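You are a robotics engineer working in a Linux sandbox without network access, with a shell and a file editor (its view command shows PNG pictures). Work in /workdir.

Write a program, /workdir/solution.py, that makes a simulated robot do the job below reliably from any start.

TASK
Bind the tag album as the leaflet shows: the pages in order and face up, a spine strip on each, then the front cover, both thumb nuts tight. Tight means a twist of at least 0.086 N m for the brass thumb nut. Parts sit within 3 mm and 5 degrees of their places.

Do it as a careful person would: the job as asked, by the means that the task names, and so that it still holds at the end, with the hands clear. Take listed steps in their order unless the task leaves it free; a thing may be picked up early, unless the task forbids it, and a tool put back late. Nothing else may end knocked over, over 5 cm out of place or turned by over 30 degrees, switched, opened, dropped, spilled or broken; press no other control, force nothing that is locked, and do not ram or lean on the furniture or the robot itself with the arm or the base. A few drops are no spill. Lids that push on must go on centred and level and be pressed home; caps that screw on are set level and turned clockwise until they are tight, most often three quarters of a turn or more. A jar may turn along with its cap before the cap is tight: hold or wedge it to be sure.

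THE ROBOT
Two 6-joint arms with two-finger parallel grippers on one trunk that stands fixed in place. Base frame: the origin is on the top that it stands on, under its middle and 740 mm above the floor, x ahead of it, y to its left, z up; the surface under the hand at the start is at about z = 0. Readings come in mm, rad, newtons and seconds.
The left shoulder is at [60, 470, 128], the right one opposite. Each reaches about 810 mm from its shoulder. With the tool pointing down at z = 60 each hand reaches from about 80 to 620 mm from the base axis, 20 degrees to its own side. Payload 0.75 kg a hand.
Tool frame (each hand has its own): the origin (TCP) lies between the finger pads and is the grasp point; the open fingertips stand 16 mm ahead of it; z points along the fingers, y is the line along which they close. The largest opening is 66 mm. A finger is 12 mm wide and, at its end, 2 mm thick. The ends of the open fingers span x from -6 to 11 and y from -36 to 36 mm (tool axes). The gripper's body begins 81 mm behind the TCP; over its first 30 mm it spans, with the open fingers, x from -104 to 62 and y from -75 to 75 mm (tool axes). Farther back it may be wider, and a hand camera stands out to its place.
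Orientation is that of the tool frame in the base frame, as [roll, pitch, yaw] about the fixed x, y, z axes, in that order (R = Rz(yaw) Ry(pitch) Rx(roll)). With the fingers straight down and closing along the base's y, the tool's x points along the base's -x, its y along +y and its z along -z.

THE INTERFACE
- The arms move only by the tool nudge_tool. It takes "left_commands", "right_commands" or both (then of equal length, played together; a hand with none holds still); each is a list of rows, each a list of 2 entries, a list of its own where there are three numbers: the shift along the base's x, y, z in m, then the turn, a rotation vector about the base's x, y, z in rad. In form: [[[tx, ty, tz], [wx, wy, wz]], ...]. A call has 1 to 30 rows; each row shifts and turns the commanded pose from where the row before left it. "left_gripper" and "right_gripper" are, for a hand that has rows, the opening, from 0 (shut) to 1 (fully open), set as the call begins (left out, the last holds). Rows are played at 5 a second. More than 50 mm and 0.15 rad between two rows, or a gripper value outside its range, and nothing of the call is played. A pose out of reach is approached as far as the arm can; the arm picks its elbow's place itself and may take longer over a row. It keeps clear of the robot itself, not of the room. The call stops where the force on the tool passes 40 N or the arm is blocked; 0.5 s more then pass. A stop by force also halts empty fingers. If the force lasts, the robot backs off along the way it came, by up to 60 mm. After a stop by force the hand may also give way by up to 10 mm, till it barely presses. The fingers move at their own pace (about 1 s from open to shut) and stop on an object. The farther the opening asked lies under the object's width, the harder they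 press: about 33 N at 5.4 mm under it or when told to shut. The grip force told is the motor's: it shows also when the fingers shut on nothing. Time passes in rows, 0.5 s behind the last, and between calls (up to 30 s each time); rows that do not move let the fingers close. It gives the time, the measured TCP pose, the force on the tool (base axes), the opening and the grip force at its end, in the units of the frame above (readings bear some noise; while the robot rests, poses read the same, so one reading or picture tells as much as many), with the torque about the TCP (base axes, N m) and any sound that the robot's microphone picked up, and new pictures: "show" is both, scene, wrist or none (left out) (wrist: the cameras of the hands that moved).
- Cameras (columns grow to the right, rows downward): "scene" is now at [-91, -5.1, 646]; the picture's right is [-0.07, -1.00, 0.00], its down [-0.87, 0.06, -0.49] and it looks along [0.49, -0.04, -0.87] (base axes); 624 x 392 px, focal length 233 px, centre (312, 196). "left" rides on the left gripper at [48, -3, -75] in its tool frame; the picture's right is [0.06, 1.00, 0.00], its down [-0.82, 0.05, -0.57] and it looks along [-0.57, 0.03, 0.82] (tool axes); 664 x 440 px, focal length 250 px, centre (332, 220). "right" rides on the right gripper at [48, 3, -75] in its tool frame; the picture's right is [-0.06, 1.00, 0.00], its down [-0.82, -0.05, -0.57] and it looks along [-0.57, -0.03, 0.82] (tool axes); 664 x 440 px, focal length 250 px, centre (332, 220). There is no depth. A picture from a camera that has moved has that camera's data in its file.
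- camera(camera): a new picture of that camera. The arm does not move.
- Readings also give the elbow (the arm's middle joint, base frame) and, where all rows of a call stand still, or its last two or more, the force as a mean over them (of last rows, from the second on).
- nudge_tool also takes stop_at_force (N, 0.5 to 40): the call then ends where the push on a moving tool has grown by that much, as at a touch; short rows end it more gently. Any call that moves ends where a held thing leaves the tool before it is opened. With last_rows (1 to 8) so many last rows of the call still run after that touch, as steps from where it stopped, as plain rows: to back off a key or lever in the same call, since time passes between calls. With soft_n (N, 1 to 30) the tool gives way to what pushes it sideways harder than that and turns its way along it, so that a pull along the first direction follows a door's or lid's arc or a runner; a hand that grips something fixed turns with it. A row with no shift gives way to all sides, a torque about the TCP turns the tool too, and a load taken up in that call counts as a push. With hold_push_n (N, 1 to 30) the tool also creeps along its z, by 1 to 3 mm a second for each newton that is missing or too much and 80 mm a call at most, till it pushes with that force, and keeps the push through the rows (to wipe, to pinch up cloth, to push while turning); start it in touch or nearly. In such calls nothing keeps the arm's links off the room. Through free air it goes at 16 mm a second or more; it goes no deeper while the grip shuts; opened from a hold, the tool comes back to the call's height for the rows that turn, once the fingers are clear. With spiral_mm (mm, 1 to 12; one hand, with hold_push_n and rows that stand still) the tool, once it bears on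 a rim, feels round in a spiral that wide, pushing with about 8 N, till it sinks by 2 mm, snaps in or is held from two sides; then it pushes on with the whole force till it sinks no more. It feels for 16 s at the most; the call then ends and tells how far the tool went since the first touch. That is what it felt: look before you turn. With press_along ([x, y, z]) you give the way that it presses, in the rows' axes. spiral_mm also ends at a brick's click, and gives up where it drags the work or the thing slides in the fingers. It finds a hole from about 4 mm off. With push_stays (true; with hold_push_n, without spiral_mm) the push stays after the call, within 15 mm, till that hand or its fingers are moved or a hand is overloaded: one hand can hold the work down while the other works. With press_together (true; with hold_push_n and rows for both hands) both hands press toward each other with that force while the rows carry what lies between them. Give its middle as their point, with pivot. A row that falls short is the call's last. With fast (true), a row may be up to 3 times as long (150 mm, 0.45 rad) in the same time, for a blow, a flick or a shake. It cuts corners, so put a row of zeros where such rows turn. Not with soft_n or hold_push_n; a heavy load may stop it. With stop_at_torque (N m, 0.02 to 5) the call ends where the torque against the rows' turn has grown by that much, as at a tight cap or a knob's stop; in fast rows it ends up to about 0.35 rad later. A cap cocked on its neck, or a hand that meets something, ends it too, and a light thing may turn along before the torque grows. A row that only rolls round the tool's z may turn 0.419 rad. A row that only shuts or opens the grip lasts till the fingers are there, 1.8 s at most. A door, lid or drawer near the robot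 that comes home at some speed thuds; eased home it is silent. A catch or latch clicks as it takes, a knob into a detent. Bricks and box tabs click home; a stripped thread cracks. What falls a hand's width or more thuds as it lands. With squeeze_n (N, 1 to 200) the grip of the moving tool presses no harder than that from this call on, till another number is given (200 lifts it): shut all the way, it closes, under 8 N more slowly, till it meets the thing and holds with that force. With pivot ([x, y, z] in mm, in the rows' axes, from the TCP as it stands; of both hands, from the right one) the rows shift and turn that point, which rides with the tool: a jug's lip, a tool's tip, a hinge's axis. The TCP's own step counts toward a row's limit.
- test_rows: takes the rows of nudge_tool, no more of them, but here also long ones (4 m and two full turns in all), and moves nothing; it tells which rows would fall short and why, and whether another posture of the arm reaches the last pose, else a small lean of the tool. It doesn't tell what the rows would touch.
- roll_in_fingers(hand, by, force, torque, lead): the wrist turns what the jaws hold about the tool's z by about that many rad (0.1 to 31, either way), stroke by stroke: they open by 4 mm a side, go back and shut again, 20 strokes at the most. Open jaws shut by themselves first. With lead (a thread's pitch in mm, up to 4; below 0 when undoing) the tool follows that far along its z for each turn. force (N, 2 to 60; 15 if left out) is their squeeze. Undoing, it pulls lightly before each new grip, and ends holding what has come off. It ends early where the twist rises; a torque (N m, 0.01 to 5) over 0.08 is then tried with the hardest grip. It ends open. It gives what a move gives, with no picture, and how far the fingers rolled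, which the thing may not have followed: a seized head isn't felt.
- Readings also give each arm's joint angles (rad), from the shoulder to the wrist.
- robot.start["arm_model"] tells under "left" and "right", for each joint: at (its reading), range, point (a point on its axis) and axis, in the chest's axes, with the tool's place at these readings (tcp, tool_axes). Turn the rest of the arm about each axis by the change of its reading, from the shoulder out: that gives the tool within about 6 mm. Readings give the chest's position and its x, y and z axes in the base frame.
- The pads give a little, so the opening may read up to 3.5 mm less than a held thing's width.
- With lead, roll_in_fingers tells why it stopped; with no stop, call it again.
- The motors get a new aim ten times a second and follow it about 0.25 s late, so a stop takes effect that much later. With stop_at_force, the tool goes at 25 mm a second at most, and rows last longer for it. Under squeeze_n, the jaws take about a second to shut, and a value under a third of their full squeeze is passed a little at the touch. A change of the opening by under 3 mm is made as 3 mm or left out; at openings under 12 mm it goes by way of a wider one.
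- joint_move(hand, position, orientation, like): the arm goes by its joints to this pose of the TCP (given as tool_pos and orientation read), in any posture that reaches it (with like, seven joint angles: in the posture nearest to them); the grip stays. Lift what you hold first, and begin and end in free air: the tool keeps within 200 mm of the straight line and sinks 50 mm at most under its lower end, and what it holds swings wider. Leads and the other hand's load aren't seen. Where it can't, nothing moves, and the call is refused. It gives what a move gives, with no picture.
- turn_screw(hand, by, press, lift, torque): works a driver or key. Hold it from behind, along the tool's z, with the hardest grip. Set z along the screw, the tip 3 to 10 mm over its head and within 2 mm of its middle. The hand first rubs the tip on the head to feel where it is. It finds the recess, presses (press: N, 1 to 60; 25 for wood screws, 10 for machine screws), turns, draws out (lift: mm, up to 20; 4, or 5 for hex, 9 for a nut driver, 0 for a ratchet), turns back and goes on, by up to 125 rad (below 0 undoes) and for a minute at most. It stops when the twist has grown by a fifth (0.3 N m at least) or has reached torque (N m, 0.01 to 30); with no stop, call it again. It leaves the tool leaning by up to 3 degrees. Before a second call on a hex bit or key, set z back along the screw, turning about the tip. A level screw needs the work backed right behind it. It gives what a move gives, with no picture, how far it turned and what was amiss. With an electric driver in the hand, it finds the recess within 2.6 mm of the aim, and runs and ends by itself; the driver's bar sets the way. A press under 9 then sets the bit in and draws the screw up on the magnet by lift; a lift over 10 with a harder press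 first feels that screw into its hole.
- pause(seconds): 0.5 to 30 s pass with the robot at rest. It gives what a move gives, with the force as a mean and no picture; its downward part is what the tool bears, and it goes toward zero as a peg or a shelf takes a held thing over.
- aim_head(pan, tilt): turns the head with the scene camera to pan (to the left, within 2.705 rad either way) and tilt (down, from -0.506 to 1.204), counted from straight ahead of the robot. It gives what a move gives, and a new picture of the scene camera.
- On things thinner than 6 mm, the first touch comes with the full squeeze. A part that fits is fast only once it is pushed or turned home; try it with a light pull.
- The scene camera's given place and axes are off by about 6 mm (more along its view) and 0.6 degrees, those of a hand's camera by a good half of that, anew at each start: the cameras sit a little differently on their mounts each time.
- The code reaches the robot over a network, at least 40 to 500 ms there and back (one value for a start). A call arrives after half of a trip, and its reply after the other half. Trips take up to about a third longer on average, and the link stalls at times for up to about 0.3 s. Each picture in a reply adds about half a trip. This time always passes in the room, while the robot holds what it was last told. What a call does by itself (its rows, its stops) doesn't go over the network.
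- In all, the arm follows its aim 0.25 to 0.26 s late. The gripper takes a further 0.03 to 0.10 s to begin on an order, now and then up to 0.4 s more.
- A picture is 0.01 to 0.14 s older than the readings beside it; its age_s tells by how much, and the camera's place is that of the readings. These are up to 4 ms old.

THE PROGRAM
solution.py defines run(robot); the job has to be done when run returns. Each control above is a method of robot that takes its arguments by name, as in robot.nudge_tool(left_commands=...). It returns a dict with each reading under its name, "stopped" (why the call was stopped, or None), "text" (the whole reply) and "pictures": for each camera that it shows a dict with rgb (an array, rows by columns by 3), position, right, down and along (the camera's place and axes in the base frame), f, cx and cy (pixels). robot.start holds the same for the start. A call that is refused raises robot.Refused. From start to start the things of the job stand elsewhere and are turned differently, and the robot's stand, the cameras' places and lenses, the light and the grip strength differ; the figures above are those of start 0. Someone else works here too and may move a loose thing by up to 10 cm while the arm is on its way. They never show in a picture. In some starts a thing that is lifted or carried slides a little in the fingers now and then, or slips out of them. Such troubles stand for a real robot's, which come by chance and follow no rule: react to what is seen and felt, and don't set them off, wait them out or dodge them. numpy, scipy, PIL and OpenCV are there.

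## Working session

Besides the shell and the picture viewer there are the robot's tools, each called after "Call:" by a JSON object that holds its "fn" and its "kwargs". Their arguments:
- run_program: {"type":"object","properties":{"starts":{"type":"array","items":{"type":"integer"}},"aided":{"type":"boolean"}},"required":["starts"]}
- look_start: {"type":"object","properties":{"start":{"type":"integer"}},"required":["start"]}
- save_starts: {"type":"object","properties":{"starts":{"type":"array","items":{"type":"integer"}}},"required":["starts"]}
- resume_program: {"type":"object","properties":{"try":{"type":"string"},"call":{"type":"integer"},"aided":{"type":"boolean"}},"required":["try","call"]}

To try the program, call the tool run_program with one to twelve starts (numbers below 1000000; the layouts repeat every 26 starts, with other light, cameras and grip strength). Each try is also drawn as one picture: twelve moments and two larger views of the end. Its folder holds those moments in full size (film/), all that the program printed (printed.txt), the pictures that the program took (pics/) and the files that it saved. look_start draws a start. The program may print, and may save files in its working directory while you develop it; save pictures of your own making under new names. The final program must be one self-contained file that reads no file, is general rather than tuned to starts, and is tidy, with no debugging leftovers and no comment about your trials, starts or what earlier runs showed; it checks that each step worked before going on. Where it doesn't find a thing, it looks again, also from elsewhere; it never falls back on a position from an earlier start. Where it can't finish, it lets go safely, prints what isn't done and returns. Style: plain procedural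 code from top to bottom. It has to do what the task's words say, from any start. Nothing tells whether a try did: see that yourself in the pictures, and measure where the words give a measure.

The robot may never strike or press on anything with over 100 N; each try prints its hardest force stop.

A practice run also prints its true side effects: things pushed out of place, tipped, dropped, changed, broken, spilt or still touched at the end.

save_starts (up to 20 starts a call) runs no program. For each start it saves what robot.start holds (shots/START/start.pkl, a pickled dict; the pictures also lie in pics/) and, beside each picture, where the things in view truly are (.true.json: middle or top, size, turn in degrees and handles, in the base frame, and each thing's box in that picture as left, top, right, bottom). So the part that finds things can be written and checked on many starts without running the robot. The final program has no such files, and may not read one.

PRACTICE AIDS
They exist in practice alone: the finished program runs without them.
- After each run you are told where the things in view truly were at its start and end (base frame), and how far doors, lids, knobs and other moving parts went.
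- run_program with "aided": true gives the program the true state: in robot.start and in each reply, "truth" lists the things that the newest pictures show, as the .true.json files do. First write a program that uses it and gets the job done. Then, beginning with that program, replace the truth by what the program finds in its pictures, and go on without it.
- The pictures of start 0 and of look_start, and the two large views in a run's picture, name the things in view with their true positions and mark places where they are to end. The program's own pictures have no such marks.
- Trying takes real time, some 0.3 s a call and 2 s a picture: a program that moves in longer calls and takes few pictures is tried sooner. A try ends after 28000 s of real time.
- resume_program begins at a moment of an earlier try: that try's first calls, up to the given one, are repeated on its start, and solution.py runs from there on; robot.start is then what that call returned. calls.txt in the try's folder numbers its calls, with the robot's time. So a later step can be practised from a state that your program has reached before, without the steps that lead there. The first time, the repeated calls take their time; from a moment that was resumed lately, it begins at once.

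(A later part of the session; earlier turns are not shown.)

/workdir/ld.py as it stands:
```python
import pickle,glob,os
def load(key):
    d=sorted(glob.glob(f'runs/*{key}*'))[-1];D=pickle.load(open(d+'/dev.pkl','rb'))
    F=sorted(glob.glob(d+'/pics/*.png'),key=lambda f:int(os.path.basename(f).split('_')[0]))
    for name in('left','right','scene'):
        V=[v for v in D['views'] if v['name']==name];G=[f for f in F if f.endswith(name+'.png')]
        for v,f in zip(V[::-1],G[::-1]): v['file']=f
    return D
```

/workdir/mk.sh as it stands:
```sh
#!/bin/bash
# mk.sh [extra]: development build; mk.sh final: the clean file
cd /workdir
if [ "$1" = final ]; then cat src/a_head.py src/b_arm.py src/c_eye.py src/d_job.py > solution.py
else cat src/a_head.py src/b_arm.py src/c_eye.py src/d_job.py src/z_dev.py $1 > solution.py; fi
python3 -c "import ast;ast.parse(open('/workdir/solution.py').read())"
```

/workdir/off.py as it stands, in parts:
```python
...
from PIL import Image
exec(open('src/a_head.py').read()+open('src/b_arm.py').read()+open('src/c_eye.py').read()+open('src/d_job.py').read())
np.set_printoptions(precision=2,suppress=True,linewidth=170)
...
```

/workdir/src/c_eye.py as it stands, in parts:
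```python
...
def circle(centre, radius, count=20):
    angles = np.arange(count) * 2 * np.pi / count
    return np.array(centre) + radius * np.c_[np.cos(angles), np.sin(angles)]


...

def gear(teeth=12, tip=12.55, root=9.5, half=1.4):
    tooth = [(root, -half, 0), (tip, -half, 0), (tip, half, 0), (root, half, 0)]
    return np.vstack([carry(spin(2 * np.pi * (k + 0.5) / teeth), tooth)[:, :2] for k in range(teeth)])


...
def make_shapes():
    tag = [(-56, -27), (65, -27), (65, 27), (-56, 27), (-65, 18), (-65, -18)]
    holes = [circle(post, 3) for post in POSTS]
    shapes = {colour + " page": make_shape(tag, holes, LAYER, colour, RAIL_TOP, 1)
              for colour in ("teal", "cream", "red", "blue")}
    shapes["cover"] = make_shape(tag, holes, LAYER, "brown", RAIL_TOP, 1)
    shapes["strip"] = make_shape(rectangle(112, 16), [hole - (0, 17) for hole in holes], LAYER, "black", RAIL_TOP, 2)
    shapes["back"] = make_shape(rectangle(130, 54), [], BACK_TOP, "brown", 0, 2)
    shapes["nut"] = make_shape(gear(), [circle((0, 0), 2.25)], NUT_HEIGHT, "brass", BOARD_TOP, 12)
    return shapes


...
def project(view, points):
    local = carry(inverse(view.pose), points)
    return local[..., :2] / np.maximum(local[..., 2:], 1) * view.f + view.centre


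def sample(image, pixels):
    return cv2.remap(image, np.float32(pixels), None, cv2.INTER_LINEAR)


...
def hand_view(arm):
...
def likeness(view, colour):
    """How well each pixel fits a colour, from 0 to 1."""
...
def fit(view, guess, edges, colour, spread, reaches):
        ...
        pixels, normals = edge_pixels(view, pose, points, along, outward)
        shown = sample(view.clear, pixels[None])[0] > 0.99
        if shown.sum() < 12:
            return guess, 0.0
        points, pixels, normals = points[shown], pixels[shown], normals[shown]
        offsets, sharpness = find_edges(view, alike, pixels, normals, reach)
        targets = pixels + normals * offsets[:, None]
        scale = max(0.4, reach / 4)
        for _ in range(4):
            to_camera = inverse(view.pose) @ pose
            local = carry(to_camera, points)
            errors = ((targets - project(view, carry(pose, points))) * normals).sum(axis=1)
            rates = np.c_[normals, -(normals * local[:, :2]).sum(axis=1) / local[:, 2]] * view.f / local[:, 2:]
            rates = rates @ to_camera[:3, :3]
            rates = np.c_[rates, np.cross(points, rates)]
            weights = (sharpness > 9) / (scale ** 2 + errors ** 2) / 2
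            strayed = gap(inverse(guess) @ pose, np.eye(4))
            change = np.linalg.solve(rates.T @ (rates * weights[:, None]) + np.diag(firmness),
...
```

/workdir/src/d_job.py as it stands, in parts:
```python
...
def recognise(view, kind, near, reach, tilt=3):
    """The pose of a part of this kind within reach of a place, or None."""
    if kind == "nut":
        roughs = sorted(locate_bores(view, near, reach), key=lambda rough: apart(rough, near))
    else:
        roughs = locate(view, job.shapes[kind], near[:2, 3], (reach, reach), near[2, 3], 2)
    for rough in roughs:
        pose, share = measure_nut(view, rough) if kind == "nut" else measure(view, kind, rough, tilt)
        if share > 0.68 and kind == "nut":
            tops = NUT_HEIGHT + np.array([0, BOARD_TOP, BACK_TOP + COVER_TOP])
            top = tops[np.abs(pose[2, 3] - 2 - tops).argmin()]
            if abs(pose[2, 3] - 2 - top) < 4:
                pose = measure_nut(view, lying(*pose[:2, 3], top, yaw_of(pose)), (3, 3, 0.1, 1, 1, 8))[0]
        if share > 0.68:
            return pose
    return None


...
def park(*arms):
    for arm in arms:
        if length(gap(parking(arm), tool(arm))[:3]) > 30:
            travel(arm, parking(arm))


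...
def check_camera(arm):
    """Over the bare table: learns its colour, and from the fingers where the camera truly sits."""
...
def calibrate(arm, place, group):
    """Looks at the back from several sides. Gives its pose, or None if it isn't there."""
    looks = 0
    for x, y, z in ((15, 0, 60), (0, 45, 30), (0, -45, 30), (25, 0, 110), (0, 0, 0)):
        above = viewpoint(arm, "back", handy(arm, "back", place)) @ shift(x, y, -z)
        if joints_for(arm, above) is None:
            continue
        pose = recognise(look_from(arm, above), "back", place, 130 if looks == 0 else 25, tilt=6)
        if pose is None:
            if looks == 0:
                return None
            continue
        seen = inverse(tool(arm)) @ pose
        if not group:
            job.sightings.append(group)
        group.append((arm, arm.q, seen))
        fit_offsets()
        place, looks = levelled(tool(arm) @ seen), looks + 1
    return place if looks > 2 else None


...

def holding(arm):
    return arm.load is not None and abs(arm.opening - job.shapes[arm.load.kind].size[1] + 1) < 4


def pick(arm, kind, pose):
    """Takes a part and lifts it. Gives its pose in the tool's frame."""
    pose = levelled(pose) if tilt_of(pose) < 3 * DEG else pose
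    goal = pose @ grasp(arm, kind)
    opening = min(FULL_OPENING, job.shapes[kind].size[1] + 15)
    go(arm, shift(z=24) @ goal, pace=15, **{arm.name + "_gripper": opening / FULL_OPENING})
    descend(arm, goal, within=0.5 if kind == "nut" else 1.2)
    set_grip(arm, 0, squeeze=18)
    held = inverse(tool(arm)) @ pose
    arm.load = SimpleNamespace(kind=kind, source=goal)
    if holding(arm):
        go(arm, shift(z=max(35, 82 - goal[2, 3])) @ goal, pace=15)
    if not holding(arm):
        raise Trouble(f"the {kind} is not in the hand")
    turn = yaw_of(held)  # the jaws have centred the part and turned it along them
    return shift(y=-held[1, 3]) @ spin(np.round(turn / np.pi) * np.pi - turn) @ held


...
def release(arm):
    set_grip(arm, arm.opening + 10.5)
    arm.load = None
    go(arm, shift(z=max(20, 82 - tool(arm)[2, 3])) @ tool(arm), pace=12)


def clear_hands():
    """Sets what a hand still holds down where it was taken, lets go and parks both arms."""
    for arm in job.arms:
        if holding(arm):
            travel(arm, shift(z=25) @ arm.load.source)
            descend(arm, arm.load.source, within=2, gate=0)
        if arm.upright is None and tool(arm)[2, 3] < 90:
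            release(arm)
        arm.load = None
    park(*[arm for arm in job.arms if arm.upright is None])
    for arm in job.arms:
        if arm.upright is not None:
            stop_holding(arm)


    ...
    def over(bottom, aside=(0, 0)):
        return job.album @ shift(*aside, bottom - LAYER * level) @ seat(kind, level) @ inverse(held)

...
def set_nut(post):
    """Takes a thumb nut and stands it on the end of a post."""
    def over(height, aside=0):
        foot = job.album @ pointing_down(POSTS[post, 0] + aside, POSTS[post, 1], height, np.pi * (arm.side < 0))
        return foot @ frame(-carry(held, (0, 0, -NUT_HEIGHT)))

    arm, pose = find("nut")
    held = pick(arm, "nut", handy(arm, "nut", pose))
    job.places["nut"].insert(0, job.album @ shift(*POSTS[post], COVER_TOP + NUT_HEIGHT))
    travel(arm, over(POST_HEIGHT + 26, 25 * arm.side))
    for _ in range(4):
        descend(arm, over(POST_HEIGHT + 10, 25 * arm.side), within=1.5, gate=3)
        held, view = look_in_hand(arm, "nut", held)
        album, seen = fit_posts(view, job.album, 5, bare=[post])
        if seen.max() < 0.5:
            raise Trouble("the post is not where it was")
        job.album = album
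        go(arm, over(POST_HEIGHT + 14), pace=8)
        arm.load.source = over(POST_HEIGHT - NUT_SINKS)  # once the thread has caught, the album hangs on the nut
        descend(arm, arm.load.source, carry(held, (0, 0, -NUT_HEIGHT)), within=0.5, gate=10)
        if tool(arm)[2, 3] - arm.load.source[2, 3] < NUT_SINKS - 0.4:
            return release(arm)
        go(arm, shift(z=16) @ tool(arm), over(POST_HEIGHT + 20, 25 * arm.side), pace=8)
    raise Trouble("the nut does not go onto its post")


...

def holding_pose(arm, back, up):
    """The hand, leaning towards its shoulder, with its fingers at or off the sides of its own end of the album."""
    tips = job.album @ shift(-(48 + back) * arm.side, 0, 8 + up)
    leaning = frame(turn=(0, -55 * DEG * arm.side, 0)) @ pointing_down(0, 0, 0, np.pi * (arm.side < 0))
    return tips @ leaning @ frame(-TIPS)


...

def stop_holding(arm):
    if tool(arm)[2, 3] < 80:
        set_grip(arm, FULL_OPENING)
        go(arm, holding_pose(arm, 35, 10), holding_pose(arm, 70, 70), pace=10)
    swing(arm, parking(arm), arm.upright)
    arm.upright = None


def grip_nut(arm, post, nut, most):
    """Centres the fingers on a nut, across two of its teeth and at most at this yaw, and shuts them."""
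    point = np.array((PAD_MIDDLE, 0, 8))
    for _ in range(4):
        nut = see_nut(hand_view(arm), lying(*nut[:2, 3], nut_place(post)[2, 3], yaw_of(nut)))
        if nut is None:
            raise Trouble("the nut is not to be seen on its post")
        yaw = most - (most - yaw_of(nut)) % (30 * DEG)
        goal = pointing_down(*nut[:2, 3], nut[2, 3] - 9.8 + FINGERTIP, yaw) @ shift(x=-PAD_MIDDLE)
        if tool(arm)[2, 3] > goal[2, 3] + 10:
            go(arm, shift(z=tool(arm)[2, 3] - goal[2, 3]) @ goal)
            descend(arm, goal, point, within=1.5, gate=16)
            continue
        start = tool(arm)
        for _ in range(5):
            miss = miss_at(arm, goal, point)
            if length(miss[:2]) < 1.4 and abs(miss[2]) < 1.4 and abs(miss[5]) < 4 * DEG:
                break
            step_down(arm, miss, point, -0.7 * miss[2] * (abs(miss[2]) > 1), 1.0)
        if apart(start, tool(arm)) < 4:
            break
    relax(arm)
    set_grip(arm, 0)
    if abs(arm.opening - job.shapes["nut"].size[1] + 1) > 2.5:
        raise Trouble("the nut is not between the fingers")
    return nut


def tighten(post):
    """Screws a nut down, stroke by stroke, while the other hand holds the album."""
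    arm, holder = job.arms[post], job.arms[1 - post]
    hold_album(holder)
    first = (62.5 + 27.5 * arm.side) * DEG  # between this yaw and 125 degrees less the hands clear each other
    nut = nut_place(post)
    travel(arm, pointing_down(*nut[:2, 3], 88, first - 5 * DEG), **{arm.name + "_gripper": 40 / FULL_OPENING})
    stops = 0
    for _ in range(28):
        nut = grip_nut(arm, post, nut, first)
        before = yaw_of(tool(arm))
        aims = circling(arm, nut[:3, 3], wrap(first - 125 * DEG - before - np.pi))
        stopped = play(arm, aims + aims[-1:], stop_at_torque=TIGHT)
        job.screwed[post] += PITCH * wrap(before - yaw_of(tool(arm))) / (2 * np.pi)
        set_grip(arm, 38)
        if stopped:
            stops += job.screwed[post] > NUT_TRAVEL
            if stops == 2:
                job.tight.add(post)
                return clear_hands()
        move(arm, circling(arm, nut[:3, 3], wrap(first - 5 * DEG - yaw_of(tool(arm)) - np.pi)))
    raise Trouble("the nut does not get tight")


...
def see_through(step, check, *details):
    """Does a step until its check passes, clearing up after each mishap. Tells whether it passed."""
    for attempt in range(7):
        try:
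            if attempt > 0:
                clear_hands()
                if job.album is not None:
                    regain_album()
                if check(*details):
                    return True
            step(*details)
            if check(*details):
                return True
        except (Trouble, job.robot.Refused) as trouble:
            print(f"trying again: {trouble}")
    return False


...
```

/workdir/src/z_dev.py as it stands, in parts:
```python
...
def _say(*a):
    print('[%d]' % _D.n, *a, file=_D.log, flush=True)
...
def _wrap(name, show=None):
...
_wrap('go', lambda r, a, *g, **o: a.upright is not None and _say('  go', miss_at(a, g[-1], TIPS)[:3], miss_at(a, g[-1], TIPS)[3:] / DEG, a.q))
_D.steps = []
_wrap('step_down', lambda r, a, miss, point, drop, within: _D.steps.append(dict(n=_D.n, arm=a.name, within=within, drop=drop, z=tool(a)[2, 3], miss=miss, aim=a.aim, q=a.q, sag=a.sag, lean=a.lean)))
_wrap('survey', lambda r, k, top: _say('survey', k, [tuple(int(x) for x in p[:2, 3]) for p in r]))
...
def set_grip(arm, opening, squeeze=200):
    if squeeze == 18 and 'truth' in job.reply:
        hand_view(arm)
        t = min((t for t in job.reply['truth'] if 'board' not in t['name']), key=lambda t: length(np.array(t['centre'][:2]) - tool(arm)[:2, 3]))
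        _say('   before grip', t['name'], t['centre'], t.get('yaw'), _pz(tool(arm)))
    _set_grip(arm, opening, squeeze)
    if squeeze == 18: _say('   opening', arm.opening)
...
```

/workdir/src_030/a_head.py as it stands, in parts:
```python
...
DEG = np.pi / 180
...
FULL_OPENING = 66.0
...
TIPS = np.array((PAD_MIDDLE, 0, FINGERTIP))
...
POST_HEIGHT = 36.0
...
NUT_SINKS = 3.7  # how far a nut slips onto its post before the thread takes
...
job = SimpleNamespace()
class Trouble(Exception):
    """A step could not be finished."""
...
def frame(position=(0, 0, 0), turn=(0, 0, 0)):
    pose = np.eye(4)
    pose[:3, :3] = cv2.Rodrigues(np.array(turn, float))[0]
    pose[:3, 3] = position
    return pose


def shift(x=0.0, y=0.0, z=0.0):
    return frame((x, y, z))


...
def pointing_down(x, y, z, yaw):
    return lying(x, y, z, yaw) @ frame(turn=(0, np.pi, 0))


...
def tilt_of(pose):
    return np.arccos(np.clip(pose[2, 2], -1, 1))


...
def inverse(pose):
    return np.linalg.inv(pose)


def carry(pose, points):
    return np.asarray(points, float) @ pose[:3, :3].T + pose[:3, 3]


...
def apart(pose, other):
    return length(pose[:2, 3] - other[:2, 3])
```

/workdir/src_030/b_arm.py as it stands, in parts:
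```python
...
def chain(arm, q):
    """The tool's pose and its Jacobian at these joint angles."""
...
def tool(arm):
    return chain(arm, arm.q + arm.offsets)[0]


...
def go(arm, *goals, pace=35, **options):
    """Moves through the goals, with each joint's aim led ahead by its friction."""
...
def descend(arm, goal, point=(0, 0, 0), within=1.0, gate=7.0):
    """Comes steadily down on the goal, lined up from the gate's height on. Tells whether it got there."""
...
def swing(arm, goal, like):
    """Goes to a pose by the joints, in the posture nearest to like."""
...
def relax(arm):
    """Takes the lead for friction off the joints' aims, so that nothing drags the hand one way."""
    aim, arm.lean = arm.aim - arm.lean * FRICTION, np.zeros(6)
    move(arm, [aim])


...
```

View /workdir/pics/m.png

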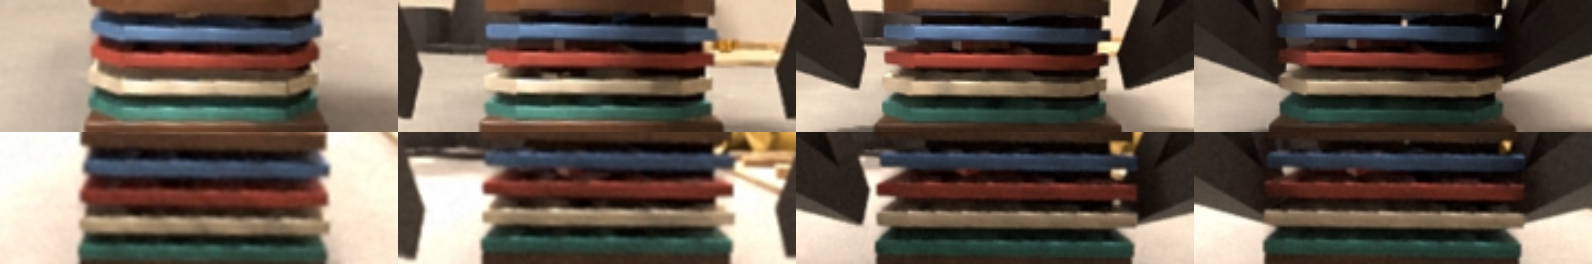

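```bash
cd /workdir && python3 - <<'E'
s=open('src/c_eye.py').read()
s=s.replace('tip=12.55, root=9.5, half=1.4','tip=13.0, root=9.85, half=1.45').replace('circle((0, 0), 2.25)','circle((0, 0), 2.33)')
open('src/c_eye.py','w').write(s)
s=open('src/d_job.py').read()
def rep(a,b):
    global s
    assert s.count(a)==1,(a,s.count(a))
    s=s.replace(a,b)
rep('''            top = tops[np.abs(pose[2, 3] - 2 - tops).argmin()]
            if abs(pose[2, 3] - 2 - top) < 4:''','''            top = tops[np.abs(pose[2, 3] - tops).argmin()]
            if abs(pose[2, 3] - top) < 4:''')
rep('''def holding(arm):
    return arm.load is not None and abs(arm.opening - job.shapes[arm.load.kind].size[1] + 1) < 4
''','''def grips(arm, kind):
    return abs(arm.opening - job.shapes[kind].size[1] + 1) < 4


def holding(arm):
    return arm.load is not None and grips(arm, arm.load.kind)
''')
rep('''    opening = min(FULL_OPENING, job.shapes[kind].size[1] + 15)
    go(arm, shift(z=24) @ goal, pace=15, **{arm.name + "_gripper": opening / FULL_OPENING})
    descend(arm, goal, within=0.5 if kind == "nut" else 1.2)
''','''    width = job.shapes[kind].size[1]
    go(arm, shift(z=24) @ goal, pace=15, **{arm.name + "_gripper": min(1.0, (width + 15) / FULL_OPENING)})
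    if not descend(arm, goal, within=0.5 if kind == "nut" else 1.2) and tilt_of(pose) > 0:
        set_grip(arm, width + 2.5)  # beside a part that lies aslant, the lower finger meets the table early
        descend(arm, goal, within=1.2, gate=0)
''')
rep('''    for arm in job.arms:
        check_camera(arm)
        park(arm)
    arm, pose''','''    for arm in job.arms:
        if not arm.table_tone.any():
            check_camera(arm)
            park(arm)
    job.sightings = []
    arm, pose''')
rep('''    for _ in range(4):
        descend(arm, over(POST_HEIGHT + 10, 25''','''    for _ in range(6):
        descend(arm, over(POST_HEIGHT + 10, 25''')
rep('''        if tool(arm)[2, 3] - arm.load.source[2, 3] < NUT_SINKS - 0.4:
            return release(arm)
''','''        sunk = over(POST_HEIGHT)[2, 3] - tool(arm)[2, 3]
        if sunk > NUT_SINKS / 2:
            return release(arm)
        job.album = shift(z=min(-sunk, 2.5)) @ job.album  # the nut stood on the post's end and has felt its height
''')
a=s.index('def holding_pose');b=s.index('def stop_holding')
s=s[:a]+'''def holding_pose(arm, back, up, aside=0.0):
    """The hand, leaning towards its shoulder, with its fingers at or off the sides of its own end of the album."""
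    tips = job.album @ shift(-(48 + back) * arm.side, aside, 8 + up)
    leaning = frame(turn=(0, -55 * DEG * arm.side, 0)) @ pointing_down(0, 0, 0, np.pi * (arm.side < 0))
    return tips @ leaning @ frame(-TIPS)


def see_album_end(arm):
    """How far to the side the album truly is, by the edge of its red page."""
    view = hand_view(arm)
    across = np.arange(-48, 48.1, 0.5)
    face = np.stack(np.meshgrid(-60 * arm.side, across, np.arange(2, 22, 0.5), indexing="ij"), axis=-1)[0]
    red = sample(likeness(view, "red"), project(view, carry(job.album, face))).max(axis=1) > 0.5
    if not 40 < red.sum() / 2 < 68:
        raise Trouble("the album's end is not where it was")
    return np.median(across[red])


def hold_album(arm):
    """Grips one end of the album, so that it does not turn with a nut."""
    park(*job.arms)
    set_grip(arm, FULL_OPENING)
    arm.upright = arm.q
    swing(arm, holding_pose(arm, 70, 70), np.array([1.1, -0.2, 2.6, -1.2, -0.45, 0.9]))
    go(arm, holding_pose(arm, 60, 35), pace=15)
    go(arm, holding_pose(arm, 45, 0), pace=8)
    aside = see_album_end(arm)
    go(arm, holding_pose(arm, 25, 0, aside), holding_pose(arm, 0, 0, aside), pace=8)
    relax(arm)
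    set_grip(arm, 0, squeeze=25)
    if not grips(arm, "back"):
        raise Trouble("the album is not between the fingers")


'''+s[b:]
rep('''        go(arm, holding_pose(arm, 35, 10), holding_pose(arm, 70, 70), pace=10)''','''        go(arm, job.album @ shift(-35 * arm.side, 0, 8) @ inverse(job.album) @ tool(arm), holding_pose(arm, 70, 70), pace=10)''')
rep('''    if abs(arm.opening - job.shapes["nut"].size[1] + 1) > 2.5:''','''    if not grips(arm, "nut"):''')
rep('stops == 2','stops == 3')
rep('for _ in range(28):','for _ in range(30):')
rep('for attempt in range(7):','for attempt in range(8):')
open('src/d_job.py','w').write(s)
z=open('src/z_dev.py').read()
z=z.replace("_D.steps = []\n","_wrap('see_album_end', lambda r, a: _say('  end aside', r))\n_D.steps = []\n")
open('src/z_dev.py','w').write(z)
E
cat > /tmp/r1.py <<'E'
exec(open('off.py').read())
for key in ('029_start0','029_start2','029_start4','030_start1','030_start4','030_start6','030_start7'):
    D=load(key);st=pickle.loads(D['states'][max(D['states'])])['job']
    print(key,[np.degrees(a.offsets).round(1) for a in st['arms']])
    for g in st['sightings']:
        P=np.array([(chain(a,q+a.offsets)[0]@s)[:3,3] for a,q,s in g]);print('   ',len(g),np.abs(P-np.median(P,axis=0)).max(axis=0))
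E
python3 /tmp/r1.py
python3 - <<'E'
import re,glob,collections
# share of the last measure before each pick
for d in sorted(glob.glob('/workdir/runs/030*'))+sorted(glob.glob('/workdir/runs/029*')):
    last=None;out=[]
    for l in open(d+'/dev.txt'):
        m=re.search(r'measure (.*?) \[.*\) (\d\.\d+)\]',l)
        if m: last=m.groups()
        if 'before grip' in l and last and 'nut' not in l: out.append(last[0][:2]+last[1][1:]);last=None
    print(d[-10:],' '.join(out))
E
```

```text
029_start0 [array([-0.7,  0.5, -0.5,  1.7,  0.1, -1.5]), array([ 0.5,  0.3, -0.3, -2.3,  0.5, -2.1])]
    5 [0.4  1.15 1.9 ]
    10 [0.54 1.16 1.54]
029_start2 [array([-0.4, -0.4,  0.4,  0.4,  1. ,  8.5]), array([ 0.8,  0.2,  0.2, -1. , -0.6,  0.5])]
    5 [0.41 0.23 0.65]
    10 [0.34 1.03 1.44]
029_start4 [array([ 0.3,  0.4, -0.5,  0.6,  1.3,  2. ]), array([ 0.6, -0.3,  0.4, -1.6,  1.3, -1.7])]
    5 [0.7  1.63 3.17]
    10 [0.93 1.58 1.77]
030_start1 [array([-0.8,  0.3, -0.5,  4.3, -2. , -8.3]), array([-1.5, -0.8,  0.9,  1.3,  1. ,  5.7])]
    4 [1.51 0.23 0.55]
    2 [0.27 0.6  1.05]
    4 [0.46 1.08 1.29]
    10 [0.73 0.7  1.07]
030_start4 [array([ 0.3,  0.4, -0.5,  0.8,  1.2,  1.9]), array([ 0.2, -0.8,  1.3, -1. ,  0.6, -2.2])]
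    5 [3.6  2.67 8.86]
    10 [0.88 0.78 3.45]
030_start6 [array([ 0.5,  0.4, -0.7,  0.4, -0.9, -1.2]), array([ 1.3,  0.9, -0.5, -5. ,  0.6,  4. ])]
    4 [1.39 0.51 1.76]
    10 [0.85 0.8  1.63]
030_start7 [array([-1. , -0.3, -0.3,  1.5, -1.2,  1.3]), array([-0.3, -0.7,  1. ,  0.4, -2.9, -0.1])]
    5 [0.3  0.32 2.2 ]
    5 [0.23 0.35 1.49]
    10 [0.82 0.72 2.2 ]
030_start1 ba.00 ba.95 te.95 st.92 cr.95 st.93 re.95 st.91 bl.95 st.90 co.94
030_start4 ba.86 te.95 st.86 cr.95 st.86 re.94 st.89 bl.96 st.89 co.83
030_start6 ba.99 te.95 st.90 cr.98 st.89 re.95 st.89 bl.92 st.97 co.95 co.87
030_start7 ba.93 ba.94 te.96 st.87 cr.97 st.84 re.95 re.94 re.95 re.90 re.91 re.97 st.77 bl.94 st.82 co.90 co.72
029_start0 ba.97 te.97 te.94 te.92 st.92 cr.95 st.91 re.96 st.92 bl.95 st.95 co.90
029_start1 ba.92 te.97 st.95
029_start2 ba.94 te.96 st.89 cr.97 st.93 re.96 st.84 bl.98 bl.92 st.88 co.87 co.77
029_start4 ba.98 te.96 st.93
```

```bash
cd /workdir && python3 - <<'E'
s=open('src/d_job.py').read()
def rep(a,b):
    global s
    assert s.count(a)==1,(a,s.count(a))
    s=s.replace(a,b)
rep('''        go(arm, job.album @ shift(-35 * arm.side, 0, 8) @ inverse(job.album) @ tool(arm), holding_pose(arm, 70, 70), pace=10)''','''        off_the_end = frame(job.album[:3, :3] @ (-35 * arm.side, 0, 8)) @ tool(arm)
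        go(arm, off_the_end, holding_pose(arm, 70, 70), pace=10)''')
rep('''    return place if looks > 2 else None
''','''    agree = all(apart(chain(each, q + each.offsets)[0] @ seen, place) < 7 for each, q, seen in group)
    return place if looks > 2 and agree else None
''')
rep('''"""Looks at the back from several sides. Gives its pose, or None if it isn't there."""''','''"""Looks at the back from several sides. Gives its pose, or None if it isn't there or was moved meanwhile."""''')
open('src/d_job.py','w').write(s)
E
./mk.sh
```

```text
(no output)
```

Call:
{"fn": "run_program", "kwargs": {"starts": [8,9]}}

```text
start 8: the program ran to its end; ended at 2004 s after 1023 calls; force stops 0; side effects: none; picture: runs/032_start8/film.png
truly, at the start (base frame, mm): album back with two posts middle [365.0, -38.0, 23.0], turned 146.0 degrees; black spine strip middle [282.0, -400.0, 16.0], turned -90.0 degrees; teal tag page middle [383.0, 149.0, 17.0], turned -93.0 degrees; black spine strip middle [324.0, -400.0, 16.0], turned -90.0 degrees; cream tag page middle [306.0, 313.0, 17.0], turned -93.0 degrees; black spine strip middle [366.0, -400.0, 16.0], turned -90.0 degrees; red tag page middle [391.0, 308.0, 17.0], turned -93.0 degrees; black spine strip middle [408.0, -400.0, 16.0], turned -90.0 degrees; blue tag page middle [297.0, 153.0, 17.0], turned -93.0 degrees; album front cover middle [388.0, -240.0, 16.0], turned -90.0 degrees; brass thumb nut middle [297.0, -208.0, 13.0], turned -90.0 degrees; brass thumb nut middle [297.0, -272.0, 13.0], turned -90.0 degrees; album parts board middle [345.0, -320.0, 7.0], turned -90.0 degrees; tag page board middle [344.0, 231.0, 7.0], turned -93.0 degrees; tag album leaflet middle [622.0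, -67.0, 133.0], turned -93.0 degrees; napkin middle [300.0, -603.0, 20.0], its own corners [[291.0, -515.0, 1.0], [278.0, -585.0, 6.0], [290.0, -707.0, 1.0], [381.0, -543.0, 1.0]], 24% lying open
truly, at the end (base frame, mm): album back with two posts middle [157.0, 3.0, 23.0], turned -89.0 degrees; teal tag page middle [139.0, 10.0, 12.0], turned -89.0 degrees; cream tag page middle [156.0, 3.0, 18.0], turned -89.0 degrees; red tag page middle [157.0, 3.0, 24.0], turned -89.0 degrees; blue tag page middle [157.0, 3.0, 30.0], turned -90.0 degrees; album front cover middle [157.0, 3.0, 35.0], turned -89.0 degrees; brass thumb nut middle [174.0, -38.0, 43.0], turned 149.0 degrees; brass thumb nut middle [173.0, 46.0, 43.0], turned 123.0 degrees; rumpled yellow t-shirt middle [290.0, 524.0, 28.0], its own corners (two of the hem, then the upper outer ends) [[227.0, 542.0, 2.0], [256.0, 455.0, 2.0], [286.0, 428.0, 1.0], [246.0, 606.0, 1.0]], the middle of its top edge [389.0, 503.0, 2.0], 20% lying open; napkin middle [300.0, -603.0, 20.0], its own corners [[291.0, -515.0, 1.0], [278.0, -585.0, 6.0], [290.0, -707.0, 1.0], [381.0, -543.0, 1.0]], 24% lying open; album parts board middle [345.0, -320.0, 7.0], turned -90.0 degrees; tag page board middle [344.0, 231.0, 7.0], turned -93.0 degrees; red ribbon reel middle [625.0, -500.0, 12.0], turned -90.0 degrees; pad of kraft card middle [645.0, 520.0, 9.0], turned -83.0 degrees
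trying again: the left arm was stopped: stopped in row 4 (left hand): the held thing left the tool; the commanded pose is now the measured one
The album is bound and both nuts are tight.

start 9: the program ran to its end; ended at 910 s after 347 calls; force stops 0; side effects: none; picture: runs/032_start9/film.png
truly, at the start (base frame, mm): album back with two posts middle [326.0, 147.0, 23.0], turned 12.0 degrees; black spine strip middle [272.0, -255.0, 16.0], turned -89.0 degrees; teal tag page middle [379.0, 294.0, 17.0], turned -94.0 degrees; black spine strip middle [314.0, -254.0, 16.0], turned -89.0 degrees; cream tag page middle [305.0, 460.0, 17.0], turned -94.0 degrees; black spine strip middle [356.0, -253.0, 16.0], turned -89.0 degrees; red tag page middle [391.0, 453.0, 17.0], turned -94.0 degrees; black spine strip middle [398.0, -252.0, 16.0], turned -89.0 degrees; blue tag page middle [293.0, 300.0, 17.0], turned -94.0 degrees; album front cover middle [374.0, -92.0, 16.0], turned -89.0 degrees; brass thumb nut middle [282.0, -62.0, 13.0], turned -89.0 degrees; brass thumb nut middle [297.0, -131.0, 13.0], turned -53.0 degrees; tag page board middle [342.0, 377.0, 7.0], turned -94.0 degrees; album parts board middle [333.0, -173.0, 7.0], turned -89.0 degrees; tag album leaflet middle [585.0, -3.0, 133.0], turned -88.0 degrees; rumpled yellow t-shirt middle [290.0, 674.0, 28.0], its own corners (two of the hem, then the upper outer ends) [[227.0, 692.0, 2.0], [255.0, 605.0, 2.0], [286.0, 578.0, 1.0], [246.0, 756.0, 1.0]], the middle of its top edge [389.0, 653.0, 2.0], 20% lying open
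truly, at the end (base frame, mm): album back with two posts middle [326.0, 147.0, 23.0], turned 12.0 degrees; black spine strip middle [272.0, -255.0, 16.0], turned -89.0 degrees; teal tag page middle [379.0, 294.0, 17.0], turned -94.0 degrees; black spine strip middle [314.0, -254.0, 16.0], turned -89.0 degrees; cream tag page middle [305.0, 460.0, 17.0], turned -94.0 degrees; black spine strip middle [356.0, -253.0, 16.0], turned -89.0 degrees; red tag page middle [391.0, 453.0, 17.0], turned -94.0 degrees; black spine strip middle [398.0, -252.0, 16.0], turned -89.0 degrees; blue tag page middle [293.0, 300.0, 17.0], turned -94.0 degrees; album front cover middle [374.0, -92.0, 16.0], turned -89.0 degrees; brass thumb nut middle [282.0, -62.0, 13.0], turned -89.0 degrees; brass thumb nut middle [297.0, -131.0, 13.0], turned -53.0 degrees; napkin middle [300.0, -453.0, 20.0], its own corners [[291.0, -365.0, 1.0], [278.0, -435.0, 6.0], [290.0, -557.0, 1.0], [381.0, -393.0, 1.0]], 24% lying open; tag page board middle [342.0, 377.0, 7.0], turned -94.0 degrees; rumpled yellow t-shirt middle [290.0, 674.0, 28.0], its own corners (two of the hem, then the upper outer ends) [[227.0, 692.0, 2.0], [255.0, 605.0, 2.0], [286.0, 578.0, 1.0], [246.0, 756.0, 1.0]], the middle of its top edge [389.0, 653.0, 2.0], 20% lying open; album parts board middle [333.0, -173.0, 7.0], turned -89.0 degrees
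trying again: the back is not to be seen
trying again: the back is not to be seen
trying again: the back is not to be seen
trying again: the back is not to be seen
trying again: the back is not to be seen
trying again: the back is not to be seen
trying again: the back is not to be seen
trying again: the back is not to be seen
Not done: setting out the back, binding the teal page (layer 1), binding the strip (layer 2), binding the cream page (layer 3), binding the strip (layer 4), binding the red page (layer 5), binding the strip (layer 6), binding the blue page (layer 7), binding the strip (layer 8), binding the cover (layer 9), setting on the right nut, tightening the right nut, setting on the left nut, tightening the left nut
```

```bash
cd /workdir; awk '/== bind \[teal/{p=1} /== bind \[cream/{p=0} p' runs/032_start8/dev.txt | cut -c1-200 | head -70; head -30 runs/032_start9/dev.txt | cut -c1-200
```

```text
[75] == bind [teal page 0]
[78] survey teal page [(377, 147)]
[80]   measure teal page [(392.8 142.3 17.9 | 0.82 -0.08 -93.92) 0.95]
[82]   measure teal page [(392.7 142.2 18.2 | 1.00 -0.03 -93.78) 0.99]
[89]   descend True z 29.5 [ 0.28  0.06 -0.42] [-0.3   0.41  0.46] F [1.6, -1.4, 1.9]
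[90]    opening 53.1
[97]   descend True z 70.8 [ 1.12 -0.85  0.67] [-0.21  0.42 -0.07] F [0.2, -0.6, 1.4]
[98]   fit teal 0.90 [-0.15  0.06 -0.57] [ 0.45 -0.05  0.37]
[98]   held teal page (3.0 0.1 12.1 | -179.82 0.54 179.63) opening 53.1 grip 16.2
[98]   posts [1.3 0.9] [-0.18 -0.61  0.  ] -0.19
[99] nudge_tool {} stopped in row 4 (left hand): the held thing left the tool; the commanded pose is now the measured one 
[99] go TROUBLE the left arm was stopped: stopped in row 4 (left hand): the held thing left the tool; the commanded pose is now the measured one
[99] bind TROUBLE the left arm was stopped: stopped in row 4 (left hand): the held thing left the tool; the commanded pose is now the measured one
[103] == regain_album []
[107]   posts [1.75 1.41] [0.42 0.72 0.  ] 0.20
[110]   posts [1.79 1.27] [-0.06  0.16  0.  ] 0.08
[110]   fit teal 0.69 [-0.09  0.07 -3.16] [ 6.49 -0.37 -0.11]
[110]   fit teal 0.60 [-0.09 -0.56  0.48] [-5.91  1.2   0.04]
[110]   fit teal 0.62 [-0.13 -0.85 -5.  ] [-5.31 -0.   -0.12]
[110] CHECK ('teal page', 0) True (162.5 -4.0 9.0 | 0.00 0.00 -91.41)
[110] == bind [strip 1]
[113] survey strip [(275, -399), (359, -399), (317, -399), (398, -399), (143, -462), (116, -399)]
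[116]   measure strip [(279.4 -405.5 18.6 | -0.11 0.26 89.19) 0.93]
[123]   descend True z 29.9 [ 0.32 -0.39  0.04] [ 0.44  0.26 -0.22] F [0.6, 0.0, 2.9]
[124]    opening 15.4
[130]   descend True z 69.4 [0.06 0.02 0.47] [ 0.18  0.49 -0.22] F [0.1, 0.4, 1.6]
[131]   fit black 0.86 [-0.38 -0.08 -2.89] [ 0.75 -0.57 -0.3 ]
[131]   held strip (2.4 0.1 12.3 | -179.29 -0.03 0.30) opening 15.4 grip 15.5
[131]   posts [1.8  1.47] [-0.16 -0.05  0.  ] 0.14
[145]   descend True z 55.8 [-0.41  0.02 -0.09] [0.06 0.24 0.07] F [-0.2, 1.2, 1.9]
[146]   fit black 0.85 [0.03 0.01 0.31] [ 0.15 -0.32  0.02]
[146]   held strip (2.4 0.1 12.0 | -179.14 0.29 0.29) opening 15.4 grip 15.5
[148]   descend False z 29.2 [  0.23   1.82 -22.82] [0.67 0.32 0.16] F [-0.9, -3.3, -0.9]
[152]   posts [1.87 1.7 ] [ 1.16 -0.03  0.  ] -0.33
[152]   fit black 0.87 [ 0.32 -0.04 -1.34] [-0.96  0.47  0.13]
[152]   fit black 0.87 [ 0.39 -0.21 -5.74] [1.94 2.23 0.14]
[152]   fit black 0.85 [ 0.91 -0.19 -0.46] [2.22 0.11 0.01]
[159]   descend False z 26.3 [ 0.47  4.2  -4.4 ] [ 0.94  0.04 -0.06] F [-0.3, 0.8, -0.1]
[162]   posts [1.55 1.89] [-0.73  0.17  0.  ] -0.08
[162]   fit black 0.89 [ 1.15 -0.28 -0.71] [-0.55  0.69  0.24]
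[162]   fit black 0.81 [ 0.9 -0.6 -5. ] [4.03 1.82 0.22]
[162]   fit black 0.65 [-0.91 -0.8  -6.44] [ 6.46  4.36 -0.13]
[162] CHECK ('strip', 1) True (162.6 -4.3 9.0 | 0.00 0.00 -91.68)
[1] aim_head {'pan': 0, 'tilt': 1.0} None 
[1] == set_up_album []
[9]   fit black 1.00 [-6.05 -0.04  5.13] [0.13 0.03 0.06]
[9] mount left (54.1 -3.2 -80.1 | -35.14 0.11 86.45) [ 0.11 -0.17 -0.06  4.85]
[12]   fit black 1.00 [ 0.18 -2.4   0.56] [-0.14 -0.   -0.05]
[12] mount right (47.8 5.6 -75.5 | -35.11 -0.17 93.44) [ 0.07 -0.15 -0.08  5.29]
[14] survey back [(329, 147), (383, -90)]
[16]   posts [0.01 1.21] [-1.13  4.23  0.  ] 0.31
[16]   posts [0.   1.21] [-1.55  4.19 -0.  ] 0.32
[16]   posts [0.   1.21] [-1.63  4.35  0.  ] 0.14
[16]   posts [0.   0.84] [-3.87  0.91  0.  ] 0.00
[16]   measure back [(326.0 136.7 9.3 | -0.90 -2.04 10.83) 0.61]
[19]   posts [0.43 0.04] [2.07 2.72 0.  ] 0.08
[19]   posts [0.04 0.81] [ 1.23 -2.24  0.  ] 0.09
[19]   posts [0.42 0.04] [2.06 2.52 0.  ] 0.05
[19]   posts [0.42 0.04] [2.04 2.45 0.  ] 0.06
[19]   posts [0.77 0.39] [-0.47  0.18  0.  ] -1.36
[19]   measure back [(371.1 -94.8 18.8 | -0.43 1.86 -92.53) 0.58]
[19]   measure back [(513.4 -136.2 9.0 | -0.06 0.35 -93.75) 0.04]
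[21]   posts [0.   1.33] [-3.22 -3.6   0.  ] -0.00
[21]   posts [0.16 0.76] [ 0.07 -4.39  0.  ] -0.08
[21]   posts [0.24 1.04] [4.34 0.36 0.  ] 0.39
[21]   posts [0.49 0.  ] [ 1.84 -0.99  0.  ] 0.05
[21]   posts [0.46 0.  ] [-0.78  4.43  0.  ] -0.00
[21]   measure back [(291.8 81.2 24.1 | -0.94 2.49 94.69) 0.65]
[33]   posts [0.8  0.04] [ 2.44 -1.87  0.  ] -0.00
[33]   posts [0.57 0.04] [ 4.23 -2.98  0.  ] -0.06
[33]   posts [0.6  0.04] [ 0.65 -2.73 -0.  ] -0.06
[33]   posts [0.83 0.04] [ 2.02 -2.58  0.  ] -0.09
[33]   posts [0.04 0.49] [ 3.21 -4.07  0.  ] -0.03
```

View /workdir/runs/032_start8/film.png

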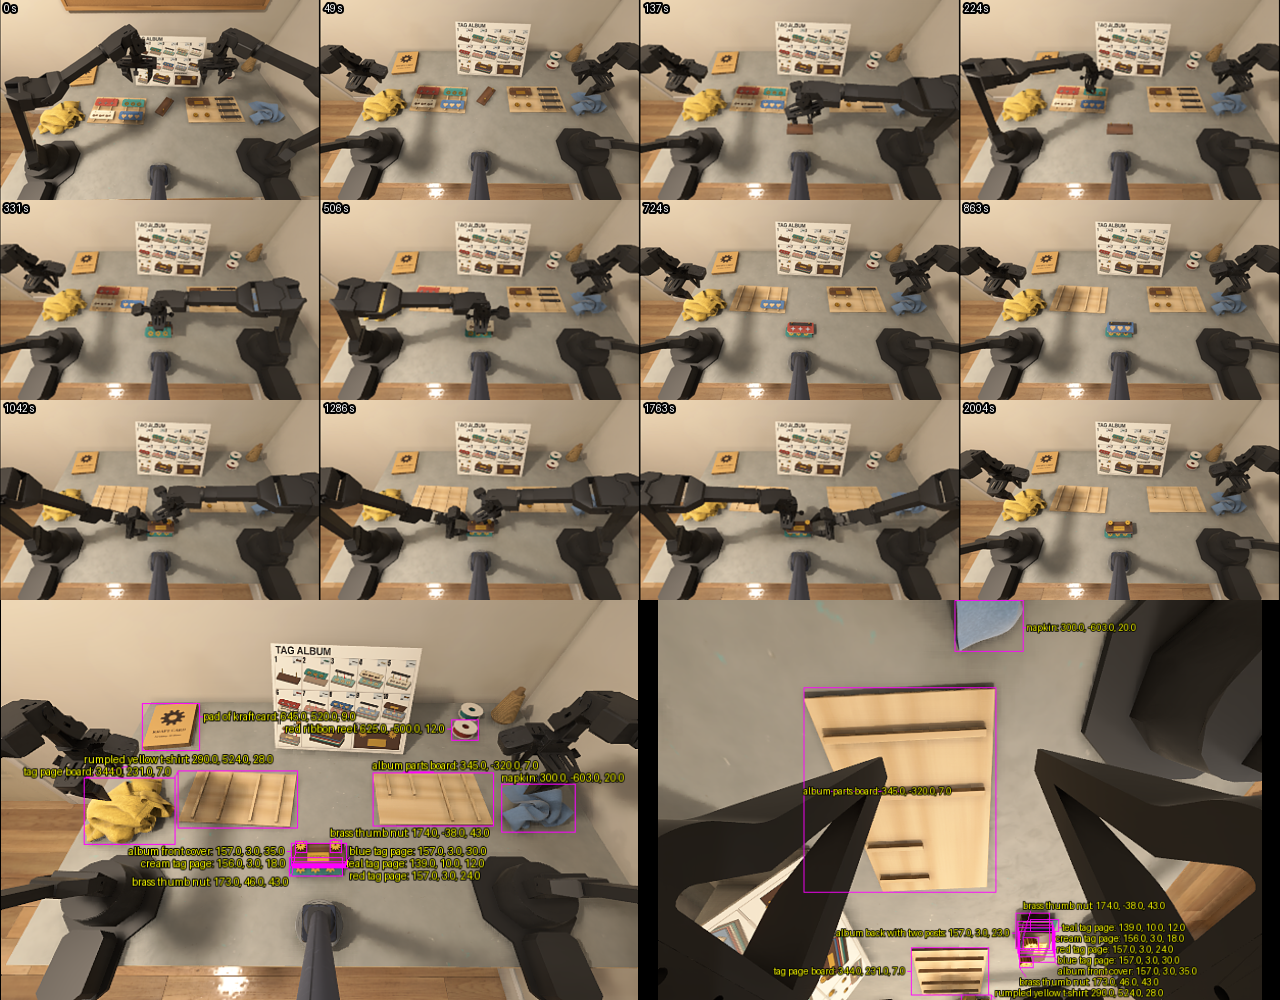

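```bash
cd /workdir && python3 sh.py 032_start8 110,152 1.8 2 130,20,560,300; cp pics/m.png pics/m1.png; python3 sh.py 032_start9 9,16,19,21 1.2 2;  python3 - <<'E'
import re,glob
for d in sorted(glob.glob('/workdir/runs/03[02]*'))+sorted(glob.glob('/workdir/runs/029*')):
    L=open(d+'/dev.txt').read().split('\n');out=[]
    for i,l in enumerate(L):
        if 'CHECK' in l and "('" in l:
            F=[re.search(r'fit (\w+) (\S+) \[(.*?)\] \[(.*?)\]',x) for x in L[i-3:i]];F=[f for f in F if f]
            if F:
                f=max(F,key=lambda f:float(f.group(2)));out.append(f.group(1)[:3]+f.group(2)[1:]+('' if 'True' in l else 'F'))
    print(d[-10:],' '.join(out))
E
```

```text
030_start1 tea.92 bla.89 cre.95 bla.92 red.95 bla.91 blu.93 bla.92 bro.91
030_start4 tea.93 bla.81 cre.94 bla.93 red.93 bla.91 blu.93 bla.90 bro.90
030_start6 tea.92 bla.93 cre.91 bla.93 red.93 bla.90 blu.91 bla.90 bro.88
030_start7 tea.91 bla.85 cre.93 bla.86 red.90F red.92F red.90F red.89F red.89F red.93 bla.83 blu.94 bla.89 bro.80F bro.90
032_start8 tea.69 bla.89 cre.95 bla.93 red.91 bla.91 blu.92 bla.93 bro.92
032_start9 
029_start0 tea.91F tea.94F tea.93F tea.92 bla.85 cre.94 bla.91 red.94 bla.92 blu.92 bla.91 bro.94
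029_start1 tea.94 bla.93 cre.52F cre.49F cre.49F cre.47F cre.49F cre.50F
029_start2 tea.91 bla.93 cre.92F cre.93 bla.93 red.92 bla.89 blu.90F blu.92F blu.92 bla.90 bro.91
029_start4 tea.93 bla.84 cre.51F cre.52F cre.52F cre.46F cre.47F cre.48F
```

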